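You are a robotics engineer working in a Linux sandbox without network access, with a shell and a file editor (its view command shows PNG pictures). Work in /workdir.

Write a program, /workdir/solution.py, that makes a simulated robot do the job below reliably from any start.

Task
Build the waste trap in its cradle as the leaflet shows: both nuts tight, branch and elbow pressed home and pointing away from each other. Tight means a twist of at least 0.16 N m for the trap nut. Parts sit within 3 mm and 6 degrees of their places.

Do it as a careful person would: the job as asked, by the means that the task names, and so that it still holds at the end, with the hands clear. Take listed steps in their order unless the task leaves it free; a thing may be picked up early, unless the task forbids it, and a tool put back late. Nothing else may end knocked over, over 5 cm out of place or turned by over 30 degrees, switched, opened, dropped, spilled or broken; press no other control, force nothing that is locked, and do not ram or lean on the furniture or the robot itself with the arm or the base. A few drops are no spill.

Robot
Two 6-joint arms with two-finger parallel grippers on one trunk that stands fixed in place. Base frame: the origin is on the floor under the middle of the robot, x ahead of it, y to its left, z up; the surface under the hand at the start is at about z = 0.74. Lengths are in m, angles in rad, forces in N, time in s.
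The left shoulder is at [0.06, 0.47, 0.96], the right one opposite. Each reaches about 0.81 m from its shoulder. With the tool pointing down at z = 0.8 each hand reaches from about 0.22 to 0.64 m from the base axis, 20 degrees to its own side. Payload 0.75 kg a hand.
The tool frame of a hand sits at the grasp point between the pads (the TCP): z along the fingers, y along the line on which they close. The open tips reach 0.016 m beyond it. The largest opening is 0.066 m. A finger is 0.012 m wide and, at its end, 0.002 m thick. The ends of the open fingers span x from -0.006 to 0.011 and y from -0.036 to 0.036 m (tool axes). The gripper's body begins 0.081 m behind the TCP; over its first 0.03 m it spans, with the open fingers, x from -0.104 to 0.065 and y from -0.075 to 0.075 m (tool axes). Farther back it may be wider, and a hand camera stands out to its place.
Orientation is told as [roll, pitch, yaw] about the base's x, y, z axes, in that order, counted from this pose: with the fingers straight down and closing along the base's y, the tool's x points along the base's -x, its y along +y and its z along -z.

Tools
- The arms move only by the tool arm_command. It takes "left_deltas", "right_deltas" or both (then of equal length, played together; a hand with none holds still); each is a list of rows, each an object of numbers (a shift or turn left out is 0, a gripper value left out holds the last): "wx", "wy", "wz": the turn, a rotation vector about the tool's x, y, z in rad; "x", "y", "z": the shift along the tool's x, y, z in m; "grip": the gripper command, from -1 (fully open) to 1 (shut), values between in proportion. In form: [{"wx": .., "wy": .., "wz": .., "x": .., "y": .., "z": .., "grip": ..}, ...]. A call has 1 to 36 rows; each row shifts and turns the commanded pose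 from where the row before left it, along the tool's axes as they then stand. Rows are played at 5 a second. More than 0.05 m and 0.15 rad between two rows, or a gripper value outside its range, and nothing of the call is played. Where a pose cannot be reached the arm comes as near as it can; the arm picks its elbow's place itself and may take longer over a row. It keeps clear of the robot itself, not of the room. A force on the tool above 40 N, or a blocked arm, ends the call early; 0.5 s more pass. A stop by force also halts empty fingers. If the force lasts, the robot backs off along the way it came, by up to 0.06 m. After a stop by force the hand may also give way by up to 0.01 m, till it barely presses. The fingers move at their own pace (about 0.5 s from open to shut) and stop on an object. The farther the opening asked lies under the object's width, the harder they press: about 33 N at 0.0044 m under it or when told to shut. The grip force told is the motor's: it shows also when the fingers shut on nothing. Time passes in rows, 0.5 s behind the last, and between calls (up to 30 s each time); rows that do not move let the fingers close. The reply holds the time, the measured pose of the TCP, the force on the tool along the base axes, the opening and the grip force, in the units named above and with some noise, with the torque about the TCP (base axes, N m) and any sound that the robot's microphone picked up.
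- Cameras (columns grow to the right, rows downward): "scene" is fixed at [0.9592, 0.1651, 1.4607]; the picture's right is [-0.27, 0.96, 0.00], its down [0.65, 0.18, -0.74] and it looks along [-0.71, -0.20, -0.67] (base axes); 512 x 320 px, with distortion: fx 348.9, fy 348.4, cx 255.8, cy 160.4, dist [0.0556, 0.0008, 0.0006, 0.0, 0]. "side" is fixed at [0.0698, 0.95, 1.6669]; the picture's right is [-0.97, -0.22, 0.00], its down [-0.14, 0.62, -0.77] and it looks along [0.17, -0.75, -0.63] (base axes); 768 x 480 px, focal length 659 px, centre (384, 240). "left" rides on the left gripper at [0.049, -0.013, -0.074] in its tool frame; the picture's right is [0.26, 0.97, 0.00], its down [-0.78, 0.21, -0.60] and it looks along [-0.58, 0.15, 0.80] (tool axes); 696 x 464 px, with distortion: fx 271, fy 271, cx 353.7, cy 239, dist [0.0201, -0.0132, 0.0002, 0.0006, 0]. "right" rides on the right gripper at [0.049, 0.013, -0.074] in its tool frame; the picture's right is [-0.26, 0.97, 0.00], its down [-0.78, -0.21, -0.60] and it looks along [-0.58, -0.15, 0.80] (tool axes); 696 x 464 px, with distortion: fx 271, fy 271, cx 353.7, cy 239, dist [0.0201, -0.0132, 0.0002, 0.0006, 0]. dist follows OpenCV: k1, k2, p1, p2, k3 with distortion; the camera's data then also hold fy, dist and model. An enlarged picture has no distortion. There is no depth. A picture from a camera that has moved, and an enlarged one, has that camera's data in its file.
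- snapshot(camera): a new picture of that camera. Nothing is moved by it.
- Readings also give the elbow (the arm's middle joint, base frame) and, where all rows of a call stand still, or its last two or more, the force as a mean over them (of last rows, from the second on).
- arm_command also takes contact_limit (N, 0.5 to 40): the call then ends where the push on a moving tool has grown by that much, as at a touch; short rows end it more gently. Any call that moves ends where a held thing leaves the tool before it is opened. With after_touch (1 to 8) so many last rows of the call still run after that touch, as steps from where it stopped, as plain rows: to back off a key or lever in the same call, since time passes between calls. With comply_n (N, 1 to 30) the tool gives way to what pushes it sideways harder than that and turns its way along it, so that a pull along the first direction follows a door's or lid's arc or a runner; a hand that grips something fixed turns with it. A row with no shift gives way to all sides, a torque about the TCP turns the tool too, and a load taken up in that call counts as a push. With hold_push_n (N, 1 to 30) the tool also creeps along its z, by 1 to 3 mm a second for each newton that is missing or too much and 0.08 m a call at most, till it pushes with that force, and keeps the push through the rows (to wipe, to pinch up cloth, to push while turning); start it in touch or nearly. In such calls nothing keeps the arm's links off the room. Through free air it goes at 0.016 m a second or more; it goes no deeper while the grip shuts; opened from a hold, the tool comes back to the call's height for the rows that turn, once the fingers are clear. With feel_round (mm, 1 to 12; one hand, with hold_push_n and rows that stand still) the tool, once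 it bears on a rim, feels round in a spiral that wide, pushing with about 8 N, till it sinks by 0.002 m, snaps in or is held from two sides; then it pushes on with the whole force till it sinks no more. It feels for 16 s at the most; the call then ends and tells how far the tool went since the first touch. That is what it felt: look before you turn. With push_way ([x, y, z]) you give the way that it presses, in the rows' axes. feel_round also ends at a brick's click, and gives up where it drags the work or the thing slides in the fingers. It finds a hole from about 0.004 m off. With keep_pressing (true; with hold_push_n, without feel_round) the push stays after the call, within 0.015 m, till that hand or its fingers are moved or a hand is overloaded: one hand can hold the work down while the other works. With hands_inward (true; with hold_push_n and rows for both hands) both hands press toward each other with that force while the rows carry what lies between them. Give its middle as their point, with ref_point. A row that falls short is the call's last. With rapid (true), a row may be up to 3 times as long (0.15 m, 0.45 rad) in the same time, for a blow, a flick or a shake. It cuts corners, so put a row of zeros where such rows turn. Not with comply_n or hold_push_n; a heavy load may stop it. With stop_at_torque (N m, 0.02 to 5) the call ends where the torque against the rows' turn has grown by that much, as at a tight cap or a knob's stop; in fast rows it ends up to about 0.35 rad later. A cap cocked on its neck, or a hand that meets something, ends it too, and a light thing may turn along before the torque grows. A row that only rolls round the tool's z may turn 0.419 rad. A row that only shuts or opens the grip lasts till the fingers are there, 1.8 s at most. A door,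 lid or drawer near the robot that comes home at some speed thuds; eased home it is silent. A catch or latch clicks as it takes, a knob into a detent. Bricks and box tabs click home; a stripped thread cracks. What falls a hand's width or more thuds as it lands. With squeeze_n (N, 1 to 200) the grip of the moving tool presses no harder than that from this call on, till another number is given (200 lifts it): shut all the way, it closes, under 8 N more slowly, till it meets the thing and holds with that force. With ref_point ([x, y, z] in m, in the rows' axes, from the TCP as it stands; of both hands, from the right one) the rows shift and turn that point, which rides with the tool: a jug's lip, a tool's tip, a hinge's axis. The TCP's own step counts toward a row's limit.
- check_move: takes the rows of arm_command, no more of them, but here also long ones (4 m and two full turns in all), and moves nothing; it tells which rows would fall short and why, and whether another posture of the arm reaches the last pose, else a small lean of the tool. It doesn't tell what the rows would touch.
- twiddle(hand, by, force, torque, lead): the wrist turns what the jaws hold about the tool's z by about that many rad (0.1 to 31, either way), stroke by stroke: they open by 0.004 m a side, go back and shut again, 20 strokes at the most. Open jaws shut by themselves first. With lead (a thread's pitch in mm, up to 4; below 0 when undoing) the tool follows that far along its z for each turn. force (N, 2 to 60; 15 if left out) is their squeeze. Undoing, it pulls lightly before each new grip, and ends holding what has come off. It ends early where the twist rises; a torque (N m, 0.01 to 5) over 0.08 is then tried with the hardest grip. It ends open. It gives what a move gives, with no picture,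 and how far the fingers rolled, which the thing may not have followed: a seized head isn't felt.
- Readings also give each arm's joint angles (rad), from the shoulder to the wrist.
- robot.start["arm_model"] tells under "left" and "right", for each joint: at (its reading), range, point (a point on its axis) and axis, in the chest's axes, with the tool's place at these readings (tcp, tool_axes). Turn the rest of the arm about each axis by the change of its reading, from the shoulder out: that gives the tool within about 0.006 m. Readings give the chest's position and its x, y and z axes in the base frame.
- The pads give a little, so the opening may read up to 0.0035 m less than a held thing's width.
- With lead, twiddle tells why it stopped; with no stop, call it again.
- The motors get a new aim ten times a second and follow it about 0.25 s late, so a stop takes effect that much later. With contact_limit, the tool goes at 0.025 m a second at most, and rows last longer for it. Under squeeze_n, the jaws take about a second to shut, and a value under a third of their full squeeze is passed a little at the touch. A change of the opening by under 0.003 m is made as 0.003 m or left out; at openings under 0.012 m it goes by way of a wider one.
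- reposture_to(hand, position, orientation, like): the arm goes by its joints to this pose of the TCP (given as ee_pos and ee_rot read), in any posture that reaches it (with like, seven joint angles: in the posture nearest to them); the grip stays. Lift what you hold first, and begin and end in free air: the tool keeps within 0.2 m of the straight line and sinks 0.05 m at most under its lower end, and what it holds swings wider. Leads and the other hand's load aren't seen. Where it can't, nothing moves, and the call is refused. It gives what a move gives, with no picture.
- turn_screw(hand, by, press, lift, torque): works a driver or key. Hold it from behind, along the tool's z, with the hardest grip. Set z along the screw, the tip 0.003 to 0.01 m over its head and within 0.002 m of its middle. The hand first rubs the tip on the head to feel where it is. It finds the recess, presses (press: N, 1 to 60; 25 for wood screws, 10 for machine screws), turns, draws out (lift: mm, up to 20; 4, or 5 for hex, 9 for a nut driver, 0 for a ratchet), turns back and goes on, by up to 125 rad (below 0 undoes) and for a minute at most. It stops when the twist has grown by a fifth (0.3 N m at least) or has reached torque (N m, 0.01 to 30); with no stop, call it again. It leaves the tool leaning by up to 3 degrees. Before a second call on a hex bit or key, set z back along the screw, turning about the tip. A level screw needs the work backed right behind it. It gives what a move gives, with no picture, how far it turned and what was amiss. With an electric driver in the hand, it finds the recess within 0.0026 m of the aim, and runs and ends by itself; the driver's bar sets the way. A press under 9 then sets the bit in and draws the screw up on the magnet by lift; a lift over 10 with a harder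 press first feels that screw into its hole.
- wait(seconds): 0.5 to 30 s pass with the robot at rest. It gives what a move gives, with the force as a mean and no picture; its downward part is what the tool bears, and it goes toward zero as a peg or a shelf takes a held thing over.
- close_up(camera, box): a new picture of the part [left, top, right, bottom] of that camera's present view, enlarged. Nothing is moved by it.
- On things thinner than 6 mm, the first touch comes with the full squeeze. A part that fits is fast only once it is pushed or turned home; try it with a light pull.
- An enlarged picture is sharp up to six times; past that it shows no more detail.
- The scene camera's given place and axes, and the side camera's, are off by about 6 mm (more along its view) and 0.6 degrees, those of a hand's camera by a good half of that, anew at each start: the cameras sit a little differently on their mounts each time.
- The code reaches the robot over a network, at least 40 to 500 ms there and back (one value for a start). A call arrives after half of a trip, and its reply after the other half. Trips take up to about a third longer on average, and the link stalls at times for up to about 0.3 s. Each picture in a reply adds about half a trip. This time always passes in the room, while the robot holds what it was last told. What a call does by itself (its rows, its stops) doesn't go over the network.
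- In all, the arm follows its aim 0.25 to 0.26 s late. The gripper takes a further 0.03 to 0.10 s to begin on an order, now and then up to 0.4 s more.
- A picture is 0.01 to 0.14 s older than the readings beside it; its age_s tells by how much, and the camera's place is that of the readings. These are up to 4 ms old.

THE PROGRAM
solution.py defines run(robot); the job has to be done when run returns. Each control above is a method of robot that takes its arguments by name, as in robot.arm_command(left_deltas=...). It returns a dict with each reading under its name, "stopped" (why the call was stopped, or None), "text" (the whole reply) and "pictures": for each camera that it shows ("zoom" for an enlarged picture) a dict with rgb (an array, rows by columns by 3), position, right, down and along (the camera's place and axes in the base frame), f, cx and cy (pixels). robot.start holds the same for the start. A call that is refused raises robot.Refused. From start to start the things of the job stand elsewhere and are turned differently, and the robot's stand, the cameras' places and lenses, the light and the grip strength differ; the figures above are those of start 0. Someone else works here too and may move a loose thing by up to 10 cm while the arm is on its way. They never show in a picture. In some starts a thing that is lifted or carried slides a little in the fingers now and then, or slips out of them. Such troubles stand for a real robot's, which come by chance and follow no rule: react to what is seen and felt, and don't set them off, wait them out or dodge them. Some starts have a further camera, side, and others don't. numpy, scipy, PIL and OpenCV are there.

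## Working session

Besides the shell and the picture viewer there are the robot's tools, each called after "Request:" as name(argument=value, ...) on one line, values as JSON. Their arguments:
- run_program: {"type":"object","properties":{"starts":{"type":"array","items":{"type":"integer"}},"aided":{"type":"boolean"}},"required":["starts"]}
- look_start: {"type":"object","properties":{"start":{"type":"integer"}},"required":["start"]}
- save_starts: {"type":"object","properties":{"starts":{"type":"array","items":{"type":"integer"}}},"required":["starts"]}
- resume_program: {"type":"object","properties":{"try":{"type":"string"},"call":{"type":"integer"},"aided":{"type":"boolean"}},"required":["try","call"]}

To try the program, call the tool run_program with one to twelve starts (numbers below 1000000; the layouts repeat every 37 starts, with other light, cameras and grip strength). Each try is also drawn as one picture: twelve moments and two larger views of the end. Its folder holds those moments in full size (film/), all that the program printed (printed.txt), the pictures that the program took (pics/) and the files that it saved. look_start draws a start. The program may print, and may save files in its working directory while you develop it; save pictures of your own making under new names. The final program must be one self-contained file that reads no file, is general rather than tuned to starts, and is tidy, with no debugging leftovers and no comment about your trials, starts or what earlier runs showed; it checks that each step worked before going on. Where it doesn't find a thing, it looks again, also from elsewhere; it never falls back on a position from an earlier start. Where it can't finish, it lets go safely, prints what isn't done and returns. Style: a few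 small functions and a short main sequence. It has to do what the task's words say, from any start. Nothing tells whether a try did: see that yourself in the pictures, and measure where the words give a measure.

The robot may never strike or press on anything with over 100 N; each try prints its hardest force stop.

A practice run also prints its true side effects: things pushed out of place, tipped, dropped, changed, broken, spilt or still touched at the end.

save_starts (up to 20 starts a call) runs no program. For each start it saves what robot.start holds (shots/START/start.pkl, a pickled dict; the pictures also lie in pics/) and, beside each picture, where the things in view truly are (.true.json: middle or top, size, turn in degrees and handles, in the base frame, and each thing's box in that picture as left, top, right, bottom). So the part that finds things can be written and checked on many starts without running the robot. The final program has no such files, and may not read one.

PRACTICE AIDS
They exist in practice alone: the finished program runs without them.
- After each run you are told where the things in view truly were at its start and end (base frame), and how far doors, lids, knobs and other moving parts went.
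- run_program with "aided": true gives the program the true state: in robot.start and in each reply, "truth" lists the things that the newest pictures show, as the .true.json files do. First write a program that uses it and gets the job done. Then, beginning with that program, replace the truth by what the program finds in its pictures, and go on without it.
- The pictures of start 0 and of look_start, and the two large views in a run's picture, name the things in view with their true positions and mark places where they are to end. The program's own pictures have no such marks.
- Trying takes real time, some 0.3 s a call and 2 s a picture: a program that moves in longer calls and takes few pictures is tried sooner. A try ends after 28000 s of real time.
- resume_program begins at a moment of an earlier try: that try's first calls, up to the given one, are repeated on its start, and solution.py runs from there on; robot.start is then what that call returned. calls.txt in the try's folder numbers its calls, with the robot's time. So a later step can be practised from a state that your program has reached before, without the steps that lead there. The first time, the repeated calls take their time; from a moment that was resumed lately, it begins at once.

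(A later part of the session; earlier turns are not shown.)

View /tmp/m.png

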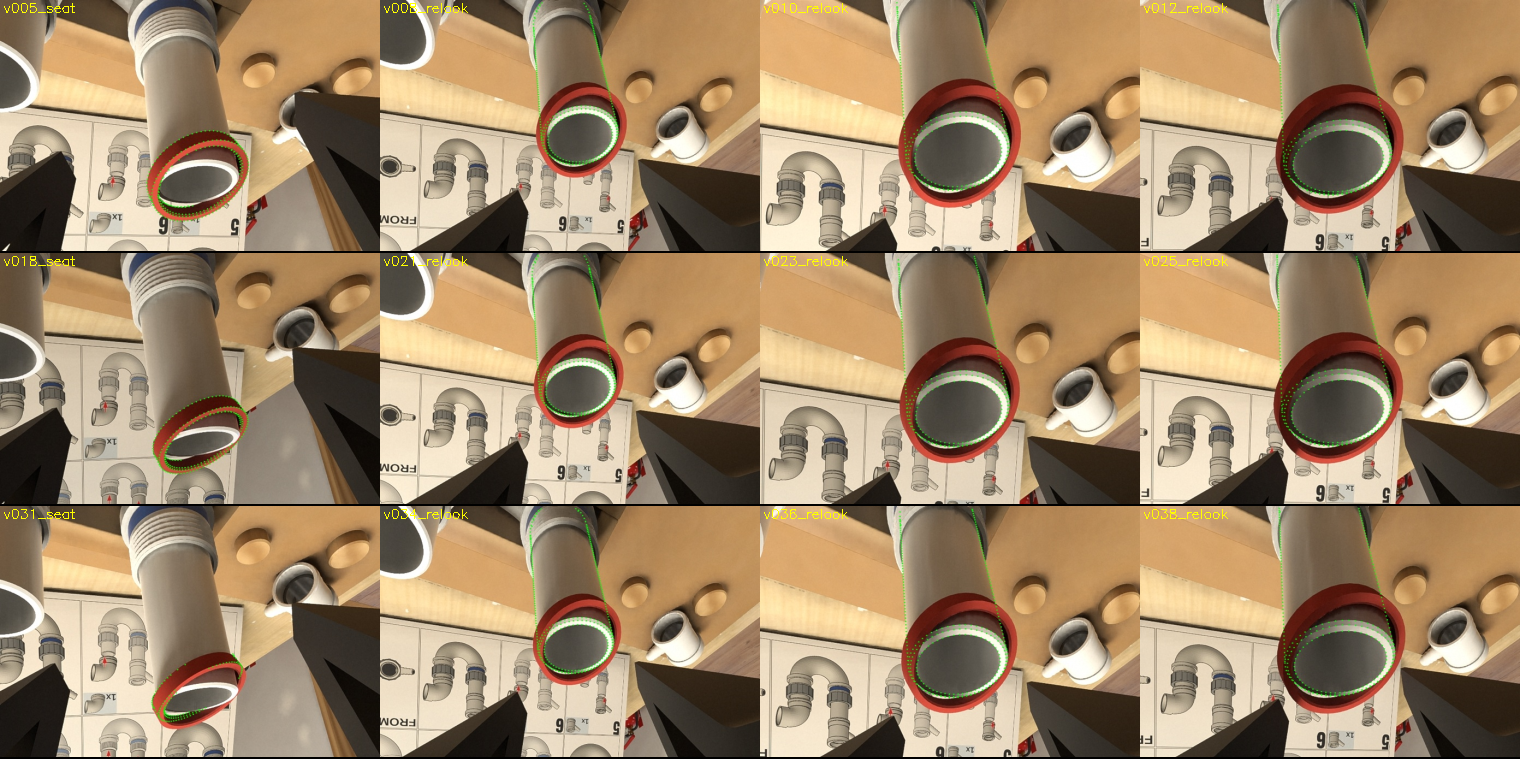

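```bash
cd /workdir && ls && wc -l src/* && cat src/00_geometry.py src/10_shapes.py
```

```text
dev
pics
runs
shots
solution.py
src
start0
   89 src/00_geometry.py
  132 src/10_shapes.py
  202 src/20_vision.py
   55 src/30_kinematics.py
  194 src/40_arm.py
  133 src/50_bench.py
  227 src/60_finding.py
  146 src/70_planning.py
  354 src/80_handling.py
   54 src/90_main.py
 1586 total
"""Builds the waste trap: pipes, washers, nuts, appliance branch and outlet elbow.

Every part is a dimensioned model that is fitted to the edges in the hand cameras' pictures.
A part is found, gripped in a way that also suits its seat, guided onto the seat by sight,
pushed or screwed home, and then looked at again before the next step begins.
"""
import collections
import contextlib
import functools
import itertools

import cv2
import numpy as np
from numpy.linalg import inv, norm
from scipy import ndimage
from scipy.optimize import least_squares
from scipy.spatial.transform import Rotation

MM = 1e-3
DEG = np.pi / 180
X, Y, Z = np.eye(3)


class Trouble(Exception):
    """A step did not work out."""


# ---------------------------------------------------------------- geometry (poses are 4 x 4)

def unit(v):
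    v = np.asarray(v, float)
    return v / (norm(v, axis=-1, keepdims=True) + 1e-12)


def pose(R=np.eye(3), p=(0, 0, 0)):
    R, p = np.asarray(R, float), np.asarray(p, float)
    T = np.zeros(np.broadcast_shapes(R.shape[:-2], p.shape[:-1]) + (4, 4))
    T[..., :3, :3], T[..., :3, 3], T[..., 3, 3] = R, p, 1
    return T


def shift(p):
    return pose(p=p)


def turn(axis, angle):
    """Pose turned about an axis through the origin; the angle may be an array."""
    K = np.cross(np.eye(3), unit(axis))
    angle = np.asarray(angle, float)[..., None, None]
    return pose(np.eye(3) + np.sin(angle) * K + (1 - np.cos(angle)) * K @ K)


def spin(vector):
    return turn(vector, norm(vector))


def apply(T, points):
    points = np.asarray(points, float)
    origin = T[..., :3, 3] if points.ndim == 1 else T[..., None, :3, 3]
    return points @ np.swapaxes(T[..., :3, :3], -1, -2) + origin


def rotvec(T):
    return Rotation.from_matrix(T[..., :3, :3]).as_rotvec()


def about(point, T):
    """The turn T, made about a point instead of the origin."""
    return shift(point) @ T @ shift(-np.asarray(point))


def swing(a, b):
    """The smallest turn that takes direction a to direction b."""
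    axis = np.cross(a, b)
    return turn(axis if norm(axis) > 1e-9 else np.cross(a, [.6, .8, .1]), angle_between(a, b))


def angle_between(a, b):
    return np.arctan2(norm(np.cross(a, b), axis=-1), (np.asarray(a) * b).sum(-1))


def wrap(angle):
    return (angle + np.pi) % (2 * np.pi) - np.pi


def box_distance(points, low, high):
    d = np.maximum(np.subtract(low, points), points - np.asarray(high))
    return norm(np.maximum(d, 0), axis=-1) + np.minimum(d.max(-1), 0)

# ---------------------------------------------------------------- shapes

class Shape:
    """A solid made of lathed pieces: (profile of (radius, height), origin, axis, with rims?), in mm."""

    def __init__(self, *pieces):
        self.pieces = pieces
        rims, bands = [], []
        for profile, origin, axis, with_rims in pieces:
            T, corners = shift(np.multiply(origin, MM)) @ swing(Z, axis), np.multiply(profile, MM)
            sides = np.roll(corners, -1, 0) - corners
            normals = unit(sides[:, ::-1] * [1, -1])
            for (r, h), side, before, normal in zip(corners, sides, np.roll(normals, 1, 0), normals):
                if with_rims and r > 0 and before[0] * normal[1] - before[1] * normal[0] > .45:
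                    out = (T @ turn(Z, np.linspace(0, 2 * np.pi, int(np.pi * r / MM), endpoint=False)))[:, :3, 0]
                    n = unit(before + normal)
                    rims.append(np.c_[apply(T, h * Z) + r * out, np.cross(axis, out), n[0] * out + n[1] * T[:3, 2]])
                count = round(norm(side) / (2 * MM)) if normal[0] > .8 else 0
                for part in (np.arange(count) + .5) / max(count, 1):
                    bands.append(np.r_[apply(T, (h + part * side[1]) * Z), axis, r + part * side[0], normal])
        self.rims, self.bands = np.vstack(rims), np.array(bands)
        spread = self.bands[:, 6:7] * np.sqrt(np.maximum(1 - self.bands[:, 3:6] ** 2, 0))
        extent = np.vstack([self.rims[:, :3], self.bands[:, :3] + spread, self.bands[:, :3] - spread])
        self.low, self.high = extent.min(0) - 4 * MM, extent.max(0) + 4 * MM
        self.middle, self.radius = (self.low + self.high) / 2, norm(self.high - self.low) / 2

    def solid(self):
        """Occupancy on a grid of millimetres."""
        grid = np.stack(np.meshgrid(*map(np.arange, self.low / MM, self.high / MM), indexing="ij"), -1)
        solid = np.zeros(grid.shape[:3], bool)
        for profile, origin, axis, _ in self.pieces:
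            section = cv2.fillPoly(np.zeros((1000, 200), np.uint8), [np.int32(np.add(profile, [0, 100]) * 4)], 1)
            h = (grid - origin) @ np.asarray(axis, float)
            r = np.sqrt(np.maximum(((grid - origin) ** 2).sum(-1) - h * h, 0))
            solid |= section[np.int32(4 * h + 400.5).clip(0, 999), np.int32(4 * r + .5).clip(0, 199)] > 0
        return solid

    def field(self):
        return (ndimage.distance_transform_edt(~self.solid) - ndimage.distance_transform_edt(self.solid)) * MM

    def skin(self):
        """Points spread over the surface."""
        cells = np.argwhere(self.solid & ~ndimage.binary_erosion(self.solid))
        return self.low + MM * cells[np.unique(cells // 5, axis=0, return_index=True)[1]]

    def cell(self, points):
        index = np.clip(np.int32((points - self.low) / MM + .5), 0, np.subtract(self.solid.shape, 1))
        return index[..., 0], index[..., 1], index[..., 2]

    def distance(self, points):
        return self.field[self.cell(points)] + np.maximum(box_distance(points, self.low, self.high), 0)

    def hides(self, points, eye):
        """Whether the solid lies between the points and the eye."""
        way = unit(eye - points)
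        first = np.maximum(((self.middle - points) * way).sum(1) - self.radius, 0)
        steps = first[:, None, None] + np.arange(0, 2 * self.radius, 1.5 * MM)[:, None]
        return self.solid[self.cell(points[:, None] + steps * way[:, None])].any(1)

    def edges(self, eye):
        """Points, tangents and normals along the rims and outlines that can be seen from the eye."""
        centre, axis, r, out, up = np.split(self.bands, [3, 6, 7, 8], axis=1)
        h = ((eye - centre) * axis).sum(1, keepdims=True)
        across = eye - centre - h * axis
        cos = (r * out - h * up) / (out * norm(across, axis=1, keepdims=True) + 1e-9)
        edges = [self.rims]
        for side in (1, -1):
            e = cos * unit(across) + side * np.sqrt(np.maximum(1 - cos * cos, 0)) * np.cross(axis, unit(across))
            edges.append(np.c_[centre + r * e, out * axis - up * e, out * e + up * axis][np.abs(cos[:, 0]) < .97])
        edges = np.vstack(edges)
        return edges[~self.hides(edges[:, :3] + 1.1 * MM * edges[:, 6:], eye)]


def lathe(profile, origin=(0, 0, 0), axis=Z, with_rims=True):
    return profile, origin, axis, with_rims


def pipe_shape(length):
    return Shape(lathe([(16.8, 0), (19.2, 0), (20, 1), (20, length - 1), (19.2, length), (16.8, length)]))


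def elbow_shape():
    disc = [(0, -2.8), (22.2, -2.8), (22.2, 2.8), (0, 2.8)]
    arc = [lathe(disc, (26.2 * (1 - np.cos(a)), 0, 20 + 26.2 * np.sin(a)), (np.sin(a), 0, np.cos(a)), False)
           for a in (np.arange(12) + .5) * np.pi / 24]
    outlet = lathe([(21.3, 26.2), (24.1, 26.2), (24.1, 44.2), (21.3, 44.2)], (0, 0, 46.2), X)
    return Shape(lathe(SOCKET + [(21.3, 20.1)]), outlet, *arc)


def spigot_shape():
    barbs = [corner for h in (43.8, 51.5, 59.3) for corner in ((7.8, h - 2.5), (8.8, h))]
    place = (0, 0, 23.2), (np.cos(30 * DEG), 0, .5)
    return Shape(lathe([(0, 27), (9.7, 27), *barbs, (7.2, 63), (0, 63)], *place, False),
                 lathe([(5, 61), (6.8, 61), (6.8, 64.3), (5, 64.3)], *place))


SOCKET = [(21.3, 0), (24.1, 0), (24.1, 2.2), (25.15, 3), (25.15, 8), (24.1, 9), (24.1, 20.1)]
MOUTH = [(21.05, 0), (21.05, -30), (17.2, -30), (17.2, -36), (0, -36), (0, -38), (27, -38), (27, -30), (23.45, -30),
         (23.45, 0)]
BEND = Shape(lathe(MOUTH, (0, 45, 0)), lathe(MOUTH, (0, -45, 0)))
LONG_PIPE, SHORT_PIPE = pipe_shape(105), pipe_shape(72)
WASHER = Shape(lathe([(21, 0), (24, 0), (24, 7), (21, 7), (20.4, 6), (20.4, 1)]))
NUT = Shape(lathe([(24.7, 0), (27.6, 0), (27.6, 23), (21.3, 23), (20.35, 21.8), (20.35, 19.5), (24.7, 19.5)]))
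BARREL = Shape(lathe(SOCKET + [(22.9, 20.1), (22.9, 52.8), (26, 52.8), (26, 63), (25, 64), (19.8, 64), (18.8, 63),
                               (18.8, 22), (21.3, 22)]))
SPIGOT = spigot_shape()
BRANCH = Shape(*BARREL.pieces, *SPIGOT.pieces)
ELBOW = elbow_shape()
ENDS_SWAPPED = about([.0262, 0, .02], turn([-1, 0, 1], np.pi))


class Thing:
    """A shape at a pose."""

    def __init__(self, shape, at):
        self.shape, self.at = shape, at

    @property
    def middle(self):
        return apply(self.at, self.shape.middle)

    @property
    def skin(self):
        return apply(self.at, self.shape.skin)

    def distance(self, points):
        return self.shape.distance(apply(inv(self.at), points))
```

```bash
cd /workdir && cat src/20_vision.py src/30_kinematics.py
```

```text
# ---------------------------------------------------------------- fitting shapes to pictures

def blueness(rgb):
    _, g, b = cv2.split(cv2.GaussianBlur(np.float32(rgb), (0, 0), 1.2))
    return np.log((b + 3) / (g + 3))


class View:
    """A picture without distortion, taken from the camera pose `at`; `tint` is the board's blueness."""

    def __init__(self, picture, at, blind=(), tint=-1):
        self.rgb, self.at, self.eye, self.tint = picture["rgb"], at, at[:3, 3], tint
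        self.f, self.centre = picture["f"], np.array([picture["cx"], picture["cy"]]) - .5
        self.free = np.ones(self.rgb.shape[:2], np.uint8)
        for points in blind:
            cv2.fillConvexPoly(self.free, self.hull(points), 0)
        self.free[:4] = self.free[-4:] = self.free[:, :4] = self.free[:, -4:] = 0

    def contrast(self):
        """Squared relative gradient with its angle doubled, so that both signs of an edge agree."""
        r, g, b = cv2.split(cv2.GaussianBlur(np.float32(self.rgb), (0, 0), 1.2))
        layers = np.dstack([(r + g + b) / 3, 1.2 * (b - g), 1.2 * (g - r)])
        light = cv2.GaussianBlur(cv2.dilate(layers[..., 0], np.ones((11, 11))), (0, 0), 2) + 10
        slope = (cv2.Sobel(layers, -1, 1, 0) + 1j * cv2.Sobel(layers, -1, 0, 1)) / 8
        doubled = (slope * slope).sum(2) / light ** 2
        return cv2.GaussianBlur(np.float32(np.dstack([doubled.real, doubled.imag])), (0, 0), .8)

    def paleness(self):
        """About 0 on the board, 0.8 on white and grey things, and well over 1 on blue ones."""
        return (1 - blueness(self.rgb) / self.tint) * self.free

    def pale(self):
        light = cv2.GaussianBlur(self.rgb.max(2), (0, 0), 1.2)
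        return (self.paleness > .45) & (light > .27 * np.percentile(light, 90))

    def red(self):
        r, g, _ = cv2.split(cv2.GaussianBlur(np.float32(self.rgb), (0, 0), 1.2))
        return np.uint8((r - g) / (r + g + 12) > .36) & self.free

    @functools.lru_cache(4)
    def edges(self, red):
        """The contrast, or only that of red things."""
        return self.contrast * cv2.dilate(self.red, np.ones((7, 7)))[..., None] if red else self.contrast

    def project(self, points):
        local = apply(inv(self.at), points)
        return self.f * local[..., :2] / np.maximum(local[..., 2:], MM) + self.centre

    def hull(self, points):
        return cv2.convexHull(np.int32(self.project(points).clip(-2e4, 2e4)))

    def ray(self, pixels):
        flat = (np.asarray(pixels) - self.centre) / self.f
        return unit(np.concatenate([flat, np.ones_like(flat[..., :1])], -1) @ self.at[:3, :3].T)

    def ground(self, pixels, height):
        """Where the rays through pixels come down to a height."""
        ray = self.ray(pixels)
        return self.eye + ray * ((height - self.eye[2]) / np.minimum(ray[..., 2], -.01))[..., None]

    def cover(self, thing, margin=0):
        """The pixels that a thing takes up."""
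        mask, scale = np.zeros_like(self.free), self.scale(thing.middle)
        if scale < self.f / .02:
            for pixel in np.int32(self.project(thing.skin).clip(-999, 2e3)).tolist():
                cv2.circle(mask, pixel, int((2.5 * MM + margin) * scale + .5), 1, -1)
        return mask

    def scale(self, point):
        """Pixels per metre at a point."""
        return self.f / max(apply(inv(self.at), point)[2], MM)

    def sample(self, image, points):
        u, v = np.moveaxis(np.int32(self.project(points).clip(0, np.subtract(image.shape[1::-1], 1)) + .5), -1, 0)
        return image[v, u]

    def visible(self, thing, others=()):
        """Edge points and tangents of a thing, in its own frame, that nothing hides."""
        edges = thing.shape.edges(apply(inv(thing.at), self.eye))
        edges = edges[self.sample(self.free, apply(thing.at, edges[:, :3])) > 0]
        for other in others:
            lifted = apply(inv(other.at) @ thing.at, edges[:, :3] + 1.1 * MM * edges[:, 6:])
            edges = edges[~other.shape.hides(lifted, apply(inv(other.at), self.eye))]
        return edges[:, :3], edges[:, 3:6]

    def nearest_edges(self, thing, points, tangents, width):
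        """Normals in the picture, pixels along them to the nearest edge, and the trust in each."""
        pixels = self.project(apply(thing.at, points))
        normal = unit(self.project(apply(thing.at, points + 1e-4 * tangents)) - pixels)[:, ::-1] * [1, -1]
        steps = np.linspace(-3 * width, 3 * width, max(13, int(6 * width) | 1))
        probes = np.float32(pixels[:, None] + steps[:, None] * normal[:, None])
        doubled = cv2.remap(self.edges(thing.shape is WASHER), probes[..., 0], probes[..., 1], cv2.INTER_LINEAR)
        nu, nv = normal[:, :1], normal[:, 1:]
        strength = np.sqrt(np.maximum(doubled[..., 0] * (nu * nu - nv * nv) + doubled[..., 1] * 2 * nu * nv, 0))
        a, b, c = strength[:, :-2], strength[:, 1:-1], strength[:, 2:]
        peak = (b >= a) & (b > c)
        offset = peak * (steps[1:-1] + (steps[1] - steps[0]) * .5 * (a - c) / np.minimum(a - 2 * b + c, -1e-9))
        trust = peak * b * b / (b * b + .012 ** 2) * np.exp(-.5 * (offset / width) ** 2)
        best = np.arange(len(points)), trust.argmax(1)
        return normal, offset[best], trust[best]

    def fit(self, thing, others=(), widths=(2.5, 1.6, 1, .6, .4), freedom=(.02, .3)):
        """The thing moved onto the picture's edges, and the share of its edges that were found."""
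        shape, T = thing.shape, thing.at
        stiffness = np.diag(np.repeat(freedom, 3) ** -2.)
        for width in np.maximum(np.multiply(widths, MM * self.scale(thing.middle)), 1.2):
            local, tangents = self.visible(Thing(shape, T), others)
            if len(local) < 25:
                return thing, 0.
            for _ in range(3):
                points, middle = apply(T, local), apply(T, shape.middle)
                normal, offset, trust = self.nearest_edges(Thing(shape, T), local, tangents, width)
                seen = apply(inv(self.at), points)
                slope = np.c_[normal, -(normal * seen[:, :2]).sum(1) / seen[:, 2]] * self.f / seen[:, 2:]
                slope = slope @ self.at[:3, :3].T
                J = np.c_[slope, np.cross(points - middle, slope)]
                weighted = J.T * trust / (2 * width) ** 2
                back = np.r_[thing.middle - middle, rotvec(thing.at @ inv(T))]
                step = np.linalg.solve(weighted @ J + stiffness, weighted @ offset + stiffness @ back)
                T = shift(step[:3]) @ about(middle, spin(step[3:])) @ T
        cells = self.project(points) // (2 * MM * self.scale(middle)) @ [1, 1000]
        _, cell, crowd = np.unique(cells, return_inverse=True, return_counts=True)
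        return Thing(shape, T), np.average(trust, weights=1 / crowd[cell])

    def slide(self, thing, span, others=(), spins=(0,)):
        """For turns of the thing about the line of sight: its best place within span, with a score."""
        cell = 1.5 * MM * self.scale(thing.middle)
        field = self.coarse(round(cell, 1), thing.shape is WASHER)
        local, tangents = self.visible(thing, others)
        found, reach = [], int(span / (1.5 * MM))
        for angle in spins if len(local) >= 25 else ():
            T = about(thing.middle, turn(thing.middle - self.eye, angle)) @ thing.at
            pixels = self.project(apply(T, local))
            tu, tv = (self.project(apply(T, local + 1e-4 * tangents)) - pixels).T
            weight = np.hypot(tu, tv) / np.hypot(tu, tv).max()
            cells = np.int32(((pixels + .5) / round(cell, 1)).clip(-30, np.subtract(field.shape[1::-1], 211))) + 120
            low, high = cells.min(0), cells.max(0) + 1
            kernel = np.zeros((*(high - low)[::-1], 2), np.float32)
            doubled = -weight * np.exp(2j * np.arctan2(tv, tu))
            np.add.at(kernel, tuple((cells - low).T[::-1]), np.c_[doubled.real, doubled.imag])
            window = field[low[1] - reach:high[1] + reach, low[0] - reach:high[0] + reach]
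            _, score, _, place = cv2.minMaxLoc(cv2.matchTemplate(window, kernel, cv2.TM_CCORR))
            moved = shift(self.at[:3, :2] @ np.subtract(place, reach) * 1.5 * MM) @ T
            found.append((Thing(thing.shape, moved), score / weight.sum() ** .7))
        return found

    @functools.lru_cache(8)
    def coarse(self, cell, red):
        """Edge directions in cells of so many pixels, with a wide empty border."""
        size = norm(self.edges(red), axis=2, keepdims=True)
        field = cv2.GaussianBlur(self.edges(red) / (size + .015 ** 2) * self.free[..., None], (0, 0), cell)
        return np.pad(cv2.resize(field, None, fx=1 / cell, fy=1 / cell), ((120, 120), (120, 120), (0, 0)))

    def track(self, thing, others=(), span=.03):
        """Like fit, for a thing whose place is known only within span."""
        best = self.fit(thing, others)
        for depth in (0, -.5, .5) if best[1] < .8 else ():
            moved = Thing(thing.shape, shift(depth * span * unit(thing.middle - self.eye)) @ thing.at)
            for guess, _ in best_of(self.slide(moved, span, others, (0, -.07, .07)), 1):
                best = max(best, self.refine(guess, others), key=lambda result: result[1] - .03 * (result is not best))
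        return best

    def refine(self, thing, others=()):
        """Like fit, from a rougher guess."""
        return self.fit(self.fit(thing, others, (4, 2.5, 1.6))[0], others)

    def orient(self, thing, others=()):
        """Like fit, but also finds where a branch has its spigot, and which end of an elbow is the socket."""
        if thing.shape is BRANCH:
            barrel = self.fit(Thing(BARREL, thing.at), others)[0]
            poses, bare = barrel.at @ turn(Z, np.arange(0, 360, 2) * DEG), ~self.pale & (self.cover(barrel) == 0)
            merits = [self.backing(Thing(SPIGOT, at), [barrel, *others], bare) for at in poses]
            merits[0] += 4
            return self.fit(Thing(BRANCH, poses[np.argmax(merits)]), others)
        result = self.fit(thing, others)
        if thing.shape is ELBOW:
            swapped = self.refine(Thing(ELBOW, result[0].at @ ENDS_SWAPPED), others)
            return swapped if swapped[1] > result[1] + .015 else result
        return result

    def backing(self, thing, others, bare):
        """How much speaks for a thing at its very pose: edges found, less those missed or on bare board."""
        points, tangents = self.visible(thing, others)
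        if not len(points):
            return 0
        trust = self.nearest_edges(thing, points, tangents, max(MM * self.scale(thing.middle), 1.2))[2]
        inside = apply(thing.at, (points + thing.shape.middle) / 2)
        return (trust - .35 - .5 * self.sample(bare, inside)).sum()

    def share(self, thing, others=()):
        """How much of a thing nothing hides."""
        edges = len(self.visible(thing, others)[0]) / len(thing.shape.edges(apply(inv(thing.at), self.eye)))
        return min(edges, self.sample(self.free, thing.skin).mean())


def best_of(results, count):
    return sorted(results, key=lambda result: -result[1])[:count]


# ---------------------------------------------------------------- kinematics

TOOL_DOWN = pose(np.diag([-1., 1., -1.]))
FLANGE = pose(np.c_[-Z, Y, X])
MOVING = [0, 1, 3, 4, 5, 6]


class Kinematics:
    """Joint angles are: swing, shoulder and elbow pitch, forearm roll, wrist pitch, tool roll."""

    def __init__(self, model, chest):
        point = np.array(model["point"])[MOVING] + chest
        tool = pose(Rotation.from_matrix(np.transpose(model["tool_axes"])).as_matrix(), np.add(model["tcp"], chest))
        self.shoulder = point[1]
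        self.upper, self.fore, self.hand = norm(np.diff([*point[[1, 2, 4]], tool[:3, 3]], axis=0), axis=1)
        q = self.solve(tool)[0]
        self.sign = np.sign((self.jacobian(q)[3:].T * np.array(model["axis"])[MOVING]).sum(1))
        self.zero = np.array(model["at"])[MOVING] - self.sign * q
        self.limits = np.sort((np.array(model["range"])[MOVING].T - self.zero) * self.sign, axis=0)

    def links(self, q):
        """Frames of the six joints and of the tool."""
        frames, T = [], shift(self.shoulder)
        for i, (axis, length) in enumerate(zip((Z, Y, Y, X, Y, X), (0, self.upper, self.fore, 0, 0, self.hand))):
            frames.append(T @ turn(axis, q[..., i]))
            T = frames[-1] @ shift(X * length)
        return frames + [T @ FLANGE]

    def tool(self, q):
        return self.links(q)[-1]

    def jacobian(self, q):
        *frames, tool = self.links(q)
        axes = np.array([T[:3, k] for T, k in zip(frames, (2, 1, 1, 0, 1, 0))])
        return np.c_[np.cross(axes, tool[:3, 3] - np.array(frames)[:, :3, 3]), axes].T

    def solve(self, T, wrist=1):
        """Joint angles for tool poses, with the wrist bent down (1) or up (-1), and the reach to spare."""
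        w = T[..., :3, 3] - self.hand * T[..., :3, 2] - self.shoulder
        d = norm(w, axis=-1)
        elbow = np.arccos(np.clip((d * d - self.upper ** 2 - self.fore ** 2) / (2 * self.upper * self.fore), -1, 1))
        lift = np.arctan2(self.fore * np.sin(elbow), self.upper + self.fore * np.cos(elbow))
        heading, pitch = np.arctan2(w[..., 1], w[..., 0]), -np.arcsin(w[..., 2] / d) - lift
        W = inv(turn(Z, heading) @ turn(Y, pitch + elbow)) @ T @ inv(FLANGE)
        q = [heading, pitch, elbow, np.arctan2(wrist * W[..., 1, 0], -wrist * W[..., 2, 0]),
             wrist * np.arccos(np.clip(W[..., 0, 0], -1, 1)), np.arctan2(wrist * W[..., 0, 1], wrist * W[..., 0, 2])]
        return np.stack(q, -1), self.upper + self.fore - d

    def ease(self, T, wrist=1):
        """How freely the arm reaches tool poses: 0 at its limits, 1 and more with room to spare."""
        q, spare = self.solve(T, wrist)
        room = np.minimum(q - self.limits[0], self.limits[1] - q)
        return np.min([spare / .025, room[..., 1] / .1, room[..., 2:].min(-1) / .25, (wrist * q[..., 4] - .2) / .25], axis=0)
```

```bash
cd /workdir && cat src/40_arm.py src/50_bench.py
```

```text
# ---------------------------------------------------------------- one arm

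TICK = 1.6e-3
OPEN = .066
STIFFNESS = np.array([43, 265, 227, 10.4, 37, 10.4])
LEAD = np.array([[2, -4, 3, 2, 2, 3], [-2, -40, -9, -2, -6, -3]]) * 1e-3
LEAD_SPREAD = np.array([3, 18, 6, 4, 5, 6]) * 1e-3
FINGER = np.array([(16, 0, 8.5, 2), (-6, -4, 13.5, 9.5), (-48, -24, 26, 22), (-81, -24, 26, 22)]) * MM
HOUSING = [((-35, -75, -135), (35, 75, -81)), ((-108, -25, -150), (-35, 25, -85)),
           ((33, -33, -100), (66, 33, -60)), ((-40, -40, -260), (40, 40, -135))]


def finger_points(gap, heights, spread=0):
    """Points along the edges of both fingers, in the tool frame."""
    low, high, thick = (np.interp(heights, FINGER[::-1, 0], column[::-1]) for column in FINGER.T[1:])
    points = np.vstack([np.c_[x, gap / 2 + y, heights] for x in (low - spread, (low + high) / 2, high + spread)
                        for y in (0 * thick - spread, thick + spread)])
    return np.array([points, points * [1, -1, 1]])


def box_points(low, high, step=20):
    grid = np.stack(np.meshgrid(*[np.linspace(a, b, (b - a) // step + 2) for a, b in zip(low, high)]), -1)
    return grid[((grid == low) | (grid == high)).any(-1)] * MM


def hand_points(gap):
    fingers = finger_points(gap, np.array([16, 8, 0, -10, -22, -35, -48, -64]) * MM)
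    return np.vstack([*fingers, *(box_points(*box) for box in HOUSING)])


class Arm:
    """Moves an arm exactly in spite of its soft joints, and takes pictures with its camera."""

    def __init__(self, robot, name):
        self.robot, self.name = robot, name
        self.kin = Kinematics(robot.start["arm_model"][name], robot.start["chest position"])
        self.note(robot.start)
        picture = robot.start["pictures"][name]
        axes = np.transpose([picture[key] for key in ("right", "down", "along")])
        self.mount = inv(self.kin.tool(self.q)) @ pose(Rotation.from_matrix(axes).as_matrix(), picture["position"])
        self.lens = {key: picture[key] for key in ("f", "cx", "cy", "rgb")}
        self.tint = np.percentile(blueness(picture["rgb"])[picture["rgb"][..., 1] > 50], 20)
        self.lead, self.bias = LEAD.copy(), np.zeros(6)
        self.aim, self.nudged, self.load = self.q, None, None

    def note(self, reply):
        self.q = (np.array(reply[self.name + "_joint angles"])[MOVING] - self.kin.zero) * self.kin.sign
        self.gap = reply[self.name + "_finger_gap"]
        self.reply = reply

    @property
    def wrist(self):
        return 1 if self.q[4] >= 0 else -1

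    @property
    def tool(self):
        return self.kin.tool(self.q + self.bias)

    def joints(self, T, wrist=None):
        return self.kin.solve(T, wrist or self.wrist)[0] - self.bias

    def jump(self, q, splits=3):
        """Goes to joint angles by the joints, in shorter hops if need be."""
        T, like = self.kin.tool(q), np.insert(q * self.kin.sign + self.kin.zero, 2, 0)
        angles = Rotation.from_matrix((T @ TOOL_DOWN)[:3, :3]).as_euler("xyz")
        try:
            self.note(self.robot.reposture_to(hand=self.name, position=T[:3, 3].tolist(), orientation=angles.tolist(),
                                              like=like.tolist()))
        except self.robot.Refused as refusal:
            log('REFUSED', refusal, T[:3, 3], q)
            if not splits:
                raise Trouble(f"the {self.name} arm can't go there: {refusal}")
            self.jump((self.q + q) / 2, splits - 1)
            return self.jump(q, splits - 1)
        self.aim = q
        if self.reply["stopped"]:
            self.aim = self.q
            raise Trouble(self.reply["stopped"])

    def play(self, aims, **options):
        """Commands a series of joint angles. Tells whether all of them were played."""
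        steps = []
        for a, b in zip([self.aim, *aims], aims):
            tools = self.kin.tool(np.linspace(a, b, 9))
            count = max(norm(np.diff(tools[:, :3, 3], axis=0), axis=1).max() / .04,
                        norm(rotvec(inv(tools[:-1]) @ tools[1:]), axis=1).max() / .13)
            steps += list(np.linspace(a, b, int(8 * count) + 2)[1:])
        for first in range(0, len(steps), 36):
            poses = self.kin.tool(np.array([self.aim, *steps[first:first + 36]]))
            rows = [dict(zip(("x", "y", "z", "wx", "wy", "wz"), map(float, [*T[:3, 3], *rotvec(T)])))
                    for T in inv(poses[:-1]) @ poses[1:]]
            self.command(rows, **options)
            self.aim = steps[first + len(rows) - 1]
            if self.reply["stopped"] or "out of reach" in self.reply["text"]:
                log('STOP', self.reply['stopped'], [l for l in self.reply['text'].split('\n') if not l.startswith(('left_', 'right_', 'chest', 't:'))])
                self.relax()
                return False
        return True

    def command(self, rows, **options):
        try:
            self.note(self.robot.arm_command(**{self.name + "_deltas": rows}, **options))
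        except self.robot.Refused as refusal:
            raise Trouble(f"the {self.name} arm refuses: {refusal}")

    def relax(self):
        """Aims at where the arm is, which ends any push."""
        reply = self.reply
        self.jump(self.q, 0)
        self.reply = reply

    def push(self, force, rows=12, **options):
        """Pushes straight down with a force."""
        self.command([{}] * rows, hold_push_n=force, push_way=(-self.tool[2, :3]).tolist(), **options)

    def glide(self, path, free=True, **options):
        """Follows joint angles, leading each joint by what friction holds back. Free moves tell how much."""
        before = last = self.q
        lead, way, aims = self.aim - self.q, np.zeros(6, int), []
        for q in path:
            moves = np.abs(q - last) > .6 * TICK
            way, last = np.where(moves, np.sign(q - last), way), np.where(moves, q, last)
            lead = np.where(way > 0, self.lead[0], np.where(way < 0, self.lead[1], lead))
            aims.append(last + lead)
        done = self.play(aims + aims[-1:], **options)
        if done and free:
            lead, ways = self.aim - self.q, np.array([way > 0, way < 0])
            slid = (self.q - before) * way > 5 * TICK
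            self.lead += .7 * (lead - self.lead) * (ways & (slid | ((lead - self.lead) * way > 0)))
            self.lead = np.clip(self.lead, LEAD - LEAD_SPREAD, LEAD + LEAD_SPREAD)
        return done

    def line(self, T, pace=.012):
        """Joint angles along the straight way to a tool pose."""
        start = self.tool
        way, twist = T[:3, 3] - start[:3, 3], rotvec(T @ inv(start))
        count = int(max(norm(way), .15 * norm(twist)) / pace) + 1
        parts = np.arange(1, count + 1) / count
        turned = turn(twist, parts * norm(twist))[:, :3, :3] @ start[:3, :3]
        return self.joints(pose(turned, start[:3, 3] + parts[:, None] * way))

    def nudge(self, T, point):
        """A small move toward a pose, exact for a point on the load. The sticky shoulder stays still."""
        change, J = T @ inv(self.tool), self.kin.jacobian(self.q + self.bias)
        J[:3] += np.cross(J[3:].T, point - self.tool[:3, 3]).T
        weights = np.array([1, 1, .6, .04, .04, .04])
        miss = np.r_[apply(change, point) - point, rotvec(change)]
        step = np.linalg.lstsq(weights[:, None] * J * [1, 0, 1, 1, 1, 1], weights * miss)[0]
        slack = self.q + self.lead.mean(0)
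        aim = step + np.where((np.abs(step) > TICK) & ((self.aim - slack) * step < 0), slack, self.aim)
        if self.aim is not self.nudged:
            aim[1] = slack[1]
        self.play([aim, aim])
        self.nudged = self.aim

    def grip(self, gap, **options):
        self.command([{"grip": float(np.clip(1 - 2 * gap / OPEN, -1, 1))}, {}], **options)

    def look(self, points=None, margin=.02, box=None):
        """An enlarged picture that shows the points, or else the box or the camera's whole view."""
        whole = np.array(self.lens["rgb"].shape[1::-1], float)
        if points is not None:
            lens = View(self.lens, self.tool @ self.mount)
            pixels, border = lens.project(points).clip(0, whole), margin * lens.scale(np.mean(points, 0))
            size = whole * np.clip(((np.ptp(pixels, axis=0) + 2 * border) / whole).max(), 1 / 6, 1)
            corner = np.clip((pixels.min(0) + pixels.max(0) - size) / 2, 0, whole - size)
            box = (*corner, *(corner + size))
        picture = self.robot.close_up(camera=self.name, box=[int(v) for v in box or (0, 0, *whole)])["pictures"]["zoom"]
        return View(picture, self.tool @ self.mount, self.blind_spots(self.tool, self.gap), self.tint)

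    @staticmethod
    def blind_spots(tool, gap):
        return [apply(tool, finger) for finger in finger_points(gap, [.017, -.006, -.048], 1.2 * MM)]

    def find_fingers(self, views):
        """Corrects the camera's place on the hand from the dark fingers in pictures of equal frame."""
        bright = np.max([cv2.GaussianBlur(view.rgb.max(2), (0, 0), 1) for view in views], axis=0)
        dark = bright < .42 * np.percentile(bright, 75)
        depth = ndimage.distance_transform_edt(~dark) - ndimage.distance_transform_edt(dark)
        depth = ndimage.gaussian_filter(depth - .5 * np.sign(depth), 1)
        lines = finger_points(self.gap, np.linspace(.0154, -.006, 8)).reshape(2, 6, 8, 3)
        edges = np.vstack([*lines[:, 0], *lines[:, 5], *lines[:, [2, 2, 2], 0]])
        view = views[0]

        def misfit(offset):
            pixels = view.project(apply(view.at @ inv(self.mount), edges - offset * MM))
            return np.r_[ndimage.map_coordinates(depth, pixels.T[::-1], order=1, mode="nearest"), offset / 4]

        fits = [least_squares(misfit, guess, loss="soft_l1") for guess in 4 * np.r_[np.eye(3), -np.eye(3)]]
        best = min(fits, key=lambda fit: fit.cost)
        self.mount = shift(best.x * MM) @ self.mount
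        log('fingers', best.x, best.cost)


# ---------------------------------------------------------------- the bench and moves across it

TABLE, BOARD, RIM = .74, .758, .863
PLATFORM = ((-1, -1, 0), (.17, 1, .833))
FIXTURES = np.array([[(-210, -350, -130), (130, 350, -105)], [(-41, -82, -130), (41, 82, -38)]]
                    + [[(-118, y - 32, -130), (-102, y + 32, -95)] for y in (-150, 150)]
                    + [[(35, y - 15, -130), (65, y + 15, -95)] for y in (-260, -170, 170, 260)]) * MM
PARTS = [LONG_PIPE, SHORT_PIPE, WASHER, WASHER, NUT, NUT, BRANCH, ELBOW]


class Bench:
    """What is known of the work: the bend in its cradle, the loose parts, those built in, and the newest."""

    def __init__(self, robot):
        self.arms = [Arm(robot, name) for name in ("left", "right")]
        self.bend = Thing(BEND, shift([.47, 0, RIM]))
        self.loose, self.built, self.newest, self.tried_grasps = [], [], [], []

    def things(self, *but):
        return [thing for thing in (self.bend, *self.loose, *self.built, *self.newest) if thing not in but]

    def missing(self, *but):
        known = [thing.shape for thing in self.things(*but)]
        return [shape for shape in dict.fromkeys(PARTS) if known.count(shape) < PARTS.count(shape)]

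    def bears(self, thing):
        """Whether a thing lies on the board or on the table."""
        ahead, across, _ = np.abs(apply(inv(self.bend.at), thing.middle))
        return ahead < .24 and across < .46 and TABLE - .012 < thing.skin[:, 2].min() < BOARD + .022

    def follow(self, thing):
        """Shifts the rest of the trap after one of its parts, where the loose board has slid."""
        x, y, _ = apply(inv(self.bend.at), thing.at[:3, 3])
        moved = self.bend.at[:3, :3] @ [x, y - np.copysign(.045, y), 0]
        if norm(moved) > .004:
            log('FOLLOW', moved * 1e3)
            for other in self.things(thing, *self.loose):
                other.at = shift(moved) @ other.at

    def around(self, thing, *but):
        """The things that may hide a thing."""
        return [other for other in self.things(thing, *but) if norm(other.middle - thing.middle) < .16]

    def distance(self, points, skip=()):
        """From points to the nearest thing or fixture."""
        local = apply(inv(self.bend.at), points)
        leaflet = np.maximum(.9 * (.19 - local[..., 0] + .5 * (points[..., 2] - TABLE)),
                             np.maximum(np.abs(local[..., 1]) - .3, points[..., 2] - 1.005))
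        d = np.min([points[..., 2] - TABLE, box_distance(points, *PLATFORM), leaflet], axis=0)
        low = points[..., 2] < RIM
        d[low] = np.min([d[low]] + [box_distance(local[low], *box) for box in FIXTURES], axis=0)
        for thing in self.things(*skip):
            near = ((points - thing.middle) ** 2).sum(-1) < (thing.shape.radius + .04) ** 2
            d[near] = np.minimum(d[near], thing.distance(points[near]))
        return d

    def clearance(self, tools, points, skip=(), slack=0):
        """For tool poses: how far the points that ride on it stay from everything, less some slack for its body."""
        chunks, slack = np.array_split(tools, len(tools) // 400 + 1), slack * (-points[:, 2] / .06).clip(0, 1)
        return np.concatenate([(self.distance(apply(chunk, points), skip) - slack).min(-1) for chunk in chunks])

    def shaded(self, eyes, target, skip=()):
        """For camera places: whether things stand in the way to a point."""
        way = eyes - target
        points = target + unit(way)[:, None] * np.arange(.045, .16, .01)[:, None].clip(0, norm(way, axis=1)[:, None, None])
        return self.distance(points, skip).min(1) < .012

    def travel(self, arm, q):
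        """Takes an arm to joint angles on a clear way, after parking the other one."""
        for other in self.arms:
            if other is not arm and not is_parked(other):
                self.steer(other, parking(other))
        self.steer(arm, q)

    def steer(self, arm, q):
        points = np.vstack([hand_points(arm.gap), *([arm.load.skin] if arm.load else [])])
        routes = []
        for height in (0, .92, .97, 1.02, 1.07, 1.12, 1.17):
            corners = np.array([arm.q, *raised(arm, arm.q, height), *raised(arm, q, height)[::-1], q])
            path = np.concatenate([np.linspace(a, b, int(np.abs(b - a).max() / .04) + 2)
                                   for a, b in zip(corners, corners[1:])])
            tools = arm.kin.tool(path + arm.bias)
            room = self.clearance(tools, points)
            away = norm(tools[:, None, :3, 3] - tools[[0, -1], :3, 3], axis=-1)
            wanted = np.minimum((np.minimum(room[[0, -1]], .01) - .003 + .4 * away).min(1), .035)
            routes.append(((room - wanted).min(), corners))
            if routes[-1][0] >= 0:
                break
        for corner in max(routes, key=lambda route: route[0])[1][1:]:
            arm.jump(corner)

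    def nearest_arm(self, point):
        return min(self.arms, key=lambda arm: norm(arm.kin.shoulder - point))

    def viewpoint(self, arm, target, distance, tilt=10, swivel=0, roll=0):
        """Joint angles, near the wished tool angles, from which the camera sees a point past the fingers."""
        tilts, swivels, ranges = (a.ravel() for a in np.meshgrid(np.arange(-20, 61, 10), np.arange(-60, 61, 20),
                                                                 distance + np.arange(5) * .03))
        way = target - arm.kin.shoulder
        tools = turn(Z, np.arctan2(way[1], way[0]) + swivels * DEG) @ leaning(tilts * DEG) @ turn(Z, roll * DEG)
        sight = arm.mount[:3, 3] + ranges[:, None] * (arm.mount[:3, :3] @ unit([0, -.35, 1]))
        tools[:, :3, 3] = target - (tools[:, :3, :3] @ sight[..., None])[..., 0]
        fault = np.abs(tilts - tilt) / 10 + np.abs(swivels - swivel) / 20 + (ranges - distance) / .03
        fault += 100 * np.maximum(.8 - arm.kin.ease(tools), 0)
        fault += 6 * self.shaded(apply(tools, arm.mount[:3, 3]), target)
        fault += 2000 * np.maximum(.03 - self.clearance(tools, hand_points(OPEN)), 0)
        return arm.joints(tools[fault.argmin()], 1)


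def leaning(tilt):
    """The tool pointing down and, by the tilt, ahead."""
    return turn(Y, -tilt) @ TOOL_DOWN


def parking(arm):
    return arm.joints(shift(arm.kin.shoulder + [.27, 0, .12]) @ TOOL_DOWN, 1)


def is_parked(arm):
    return np.abs(arm.aim - parking(arm)).max() < .1


def raised(arm, q, height):
    """Joint angles on the way up to a height: straight up, and drawn in where the reach ends."""
    T, wrist = arm.kin.tool(q + arm.bias), 1 if q[4] >= 0 else -1
    rise = height - T[2, 3]
    if rise < .02:
        return []
    inward = unit((arm.kin.shoulder - T[:3, 3]) * [1, 1, 0])
    tools = shift(rise * Z + np.arange(0, .2, .01)[:, None] * inward) @ T
    above = arm.joints(tools[(arm.kin.solve(tools, wrist)[1] > .015).argmax()], wrist)
    return [np.clip(above, *(arm.kin.limits + [[.05], [-.05]]))]
```

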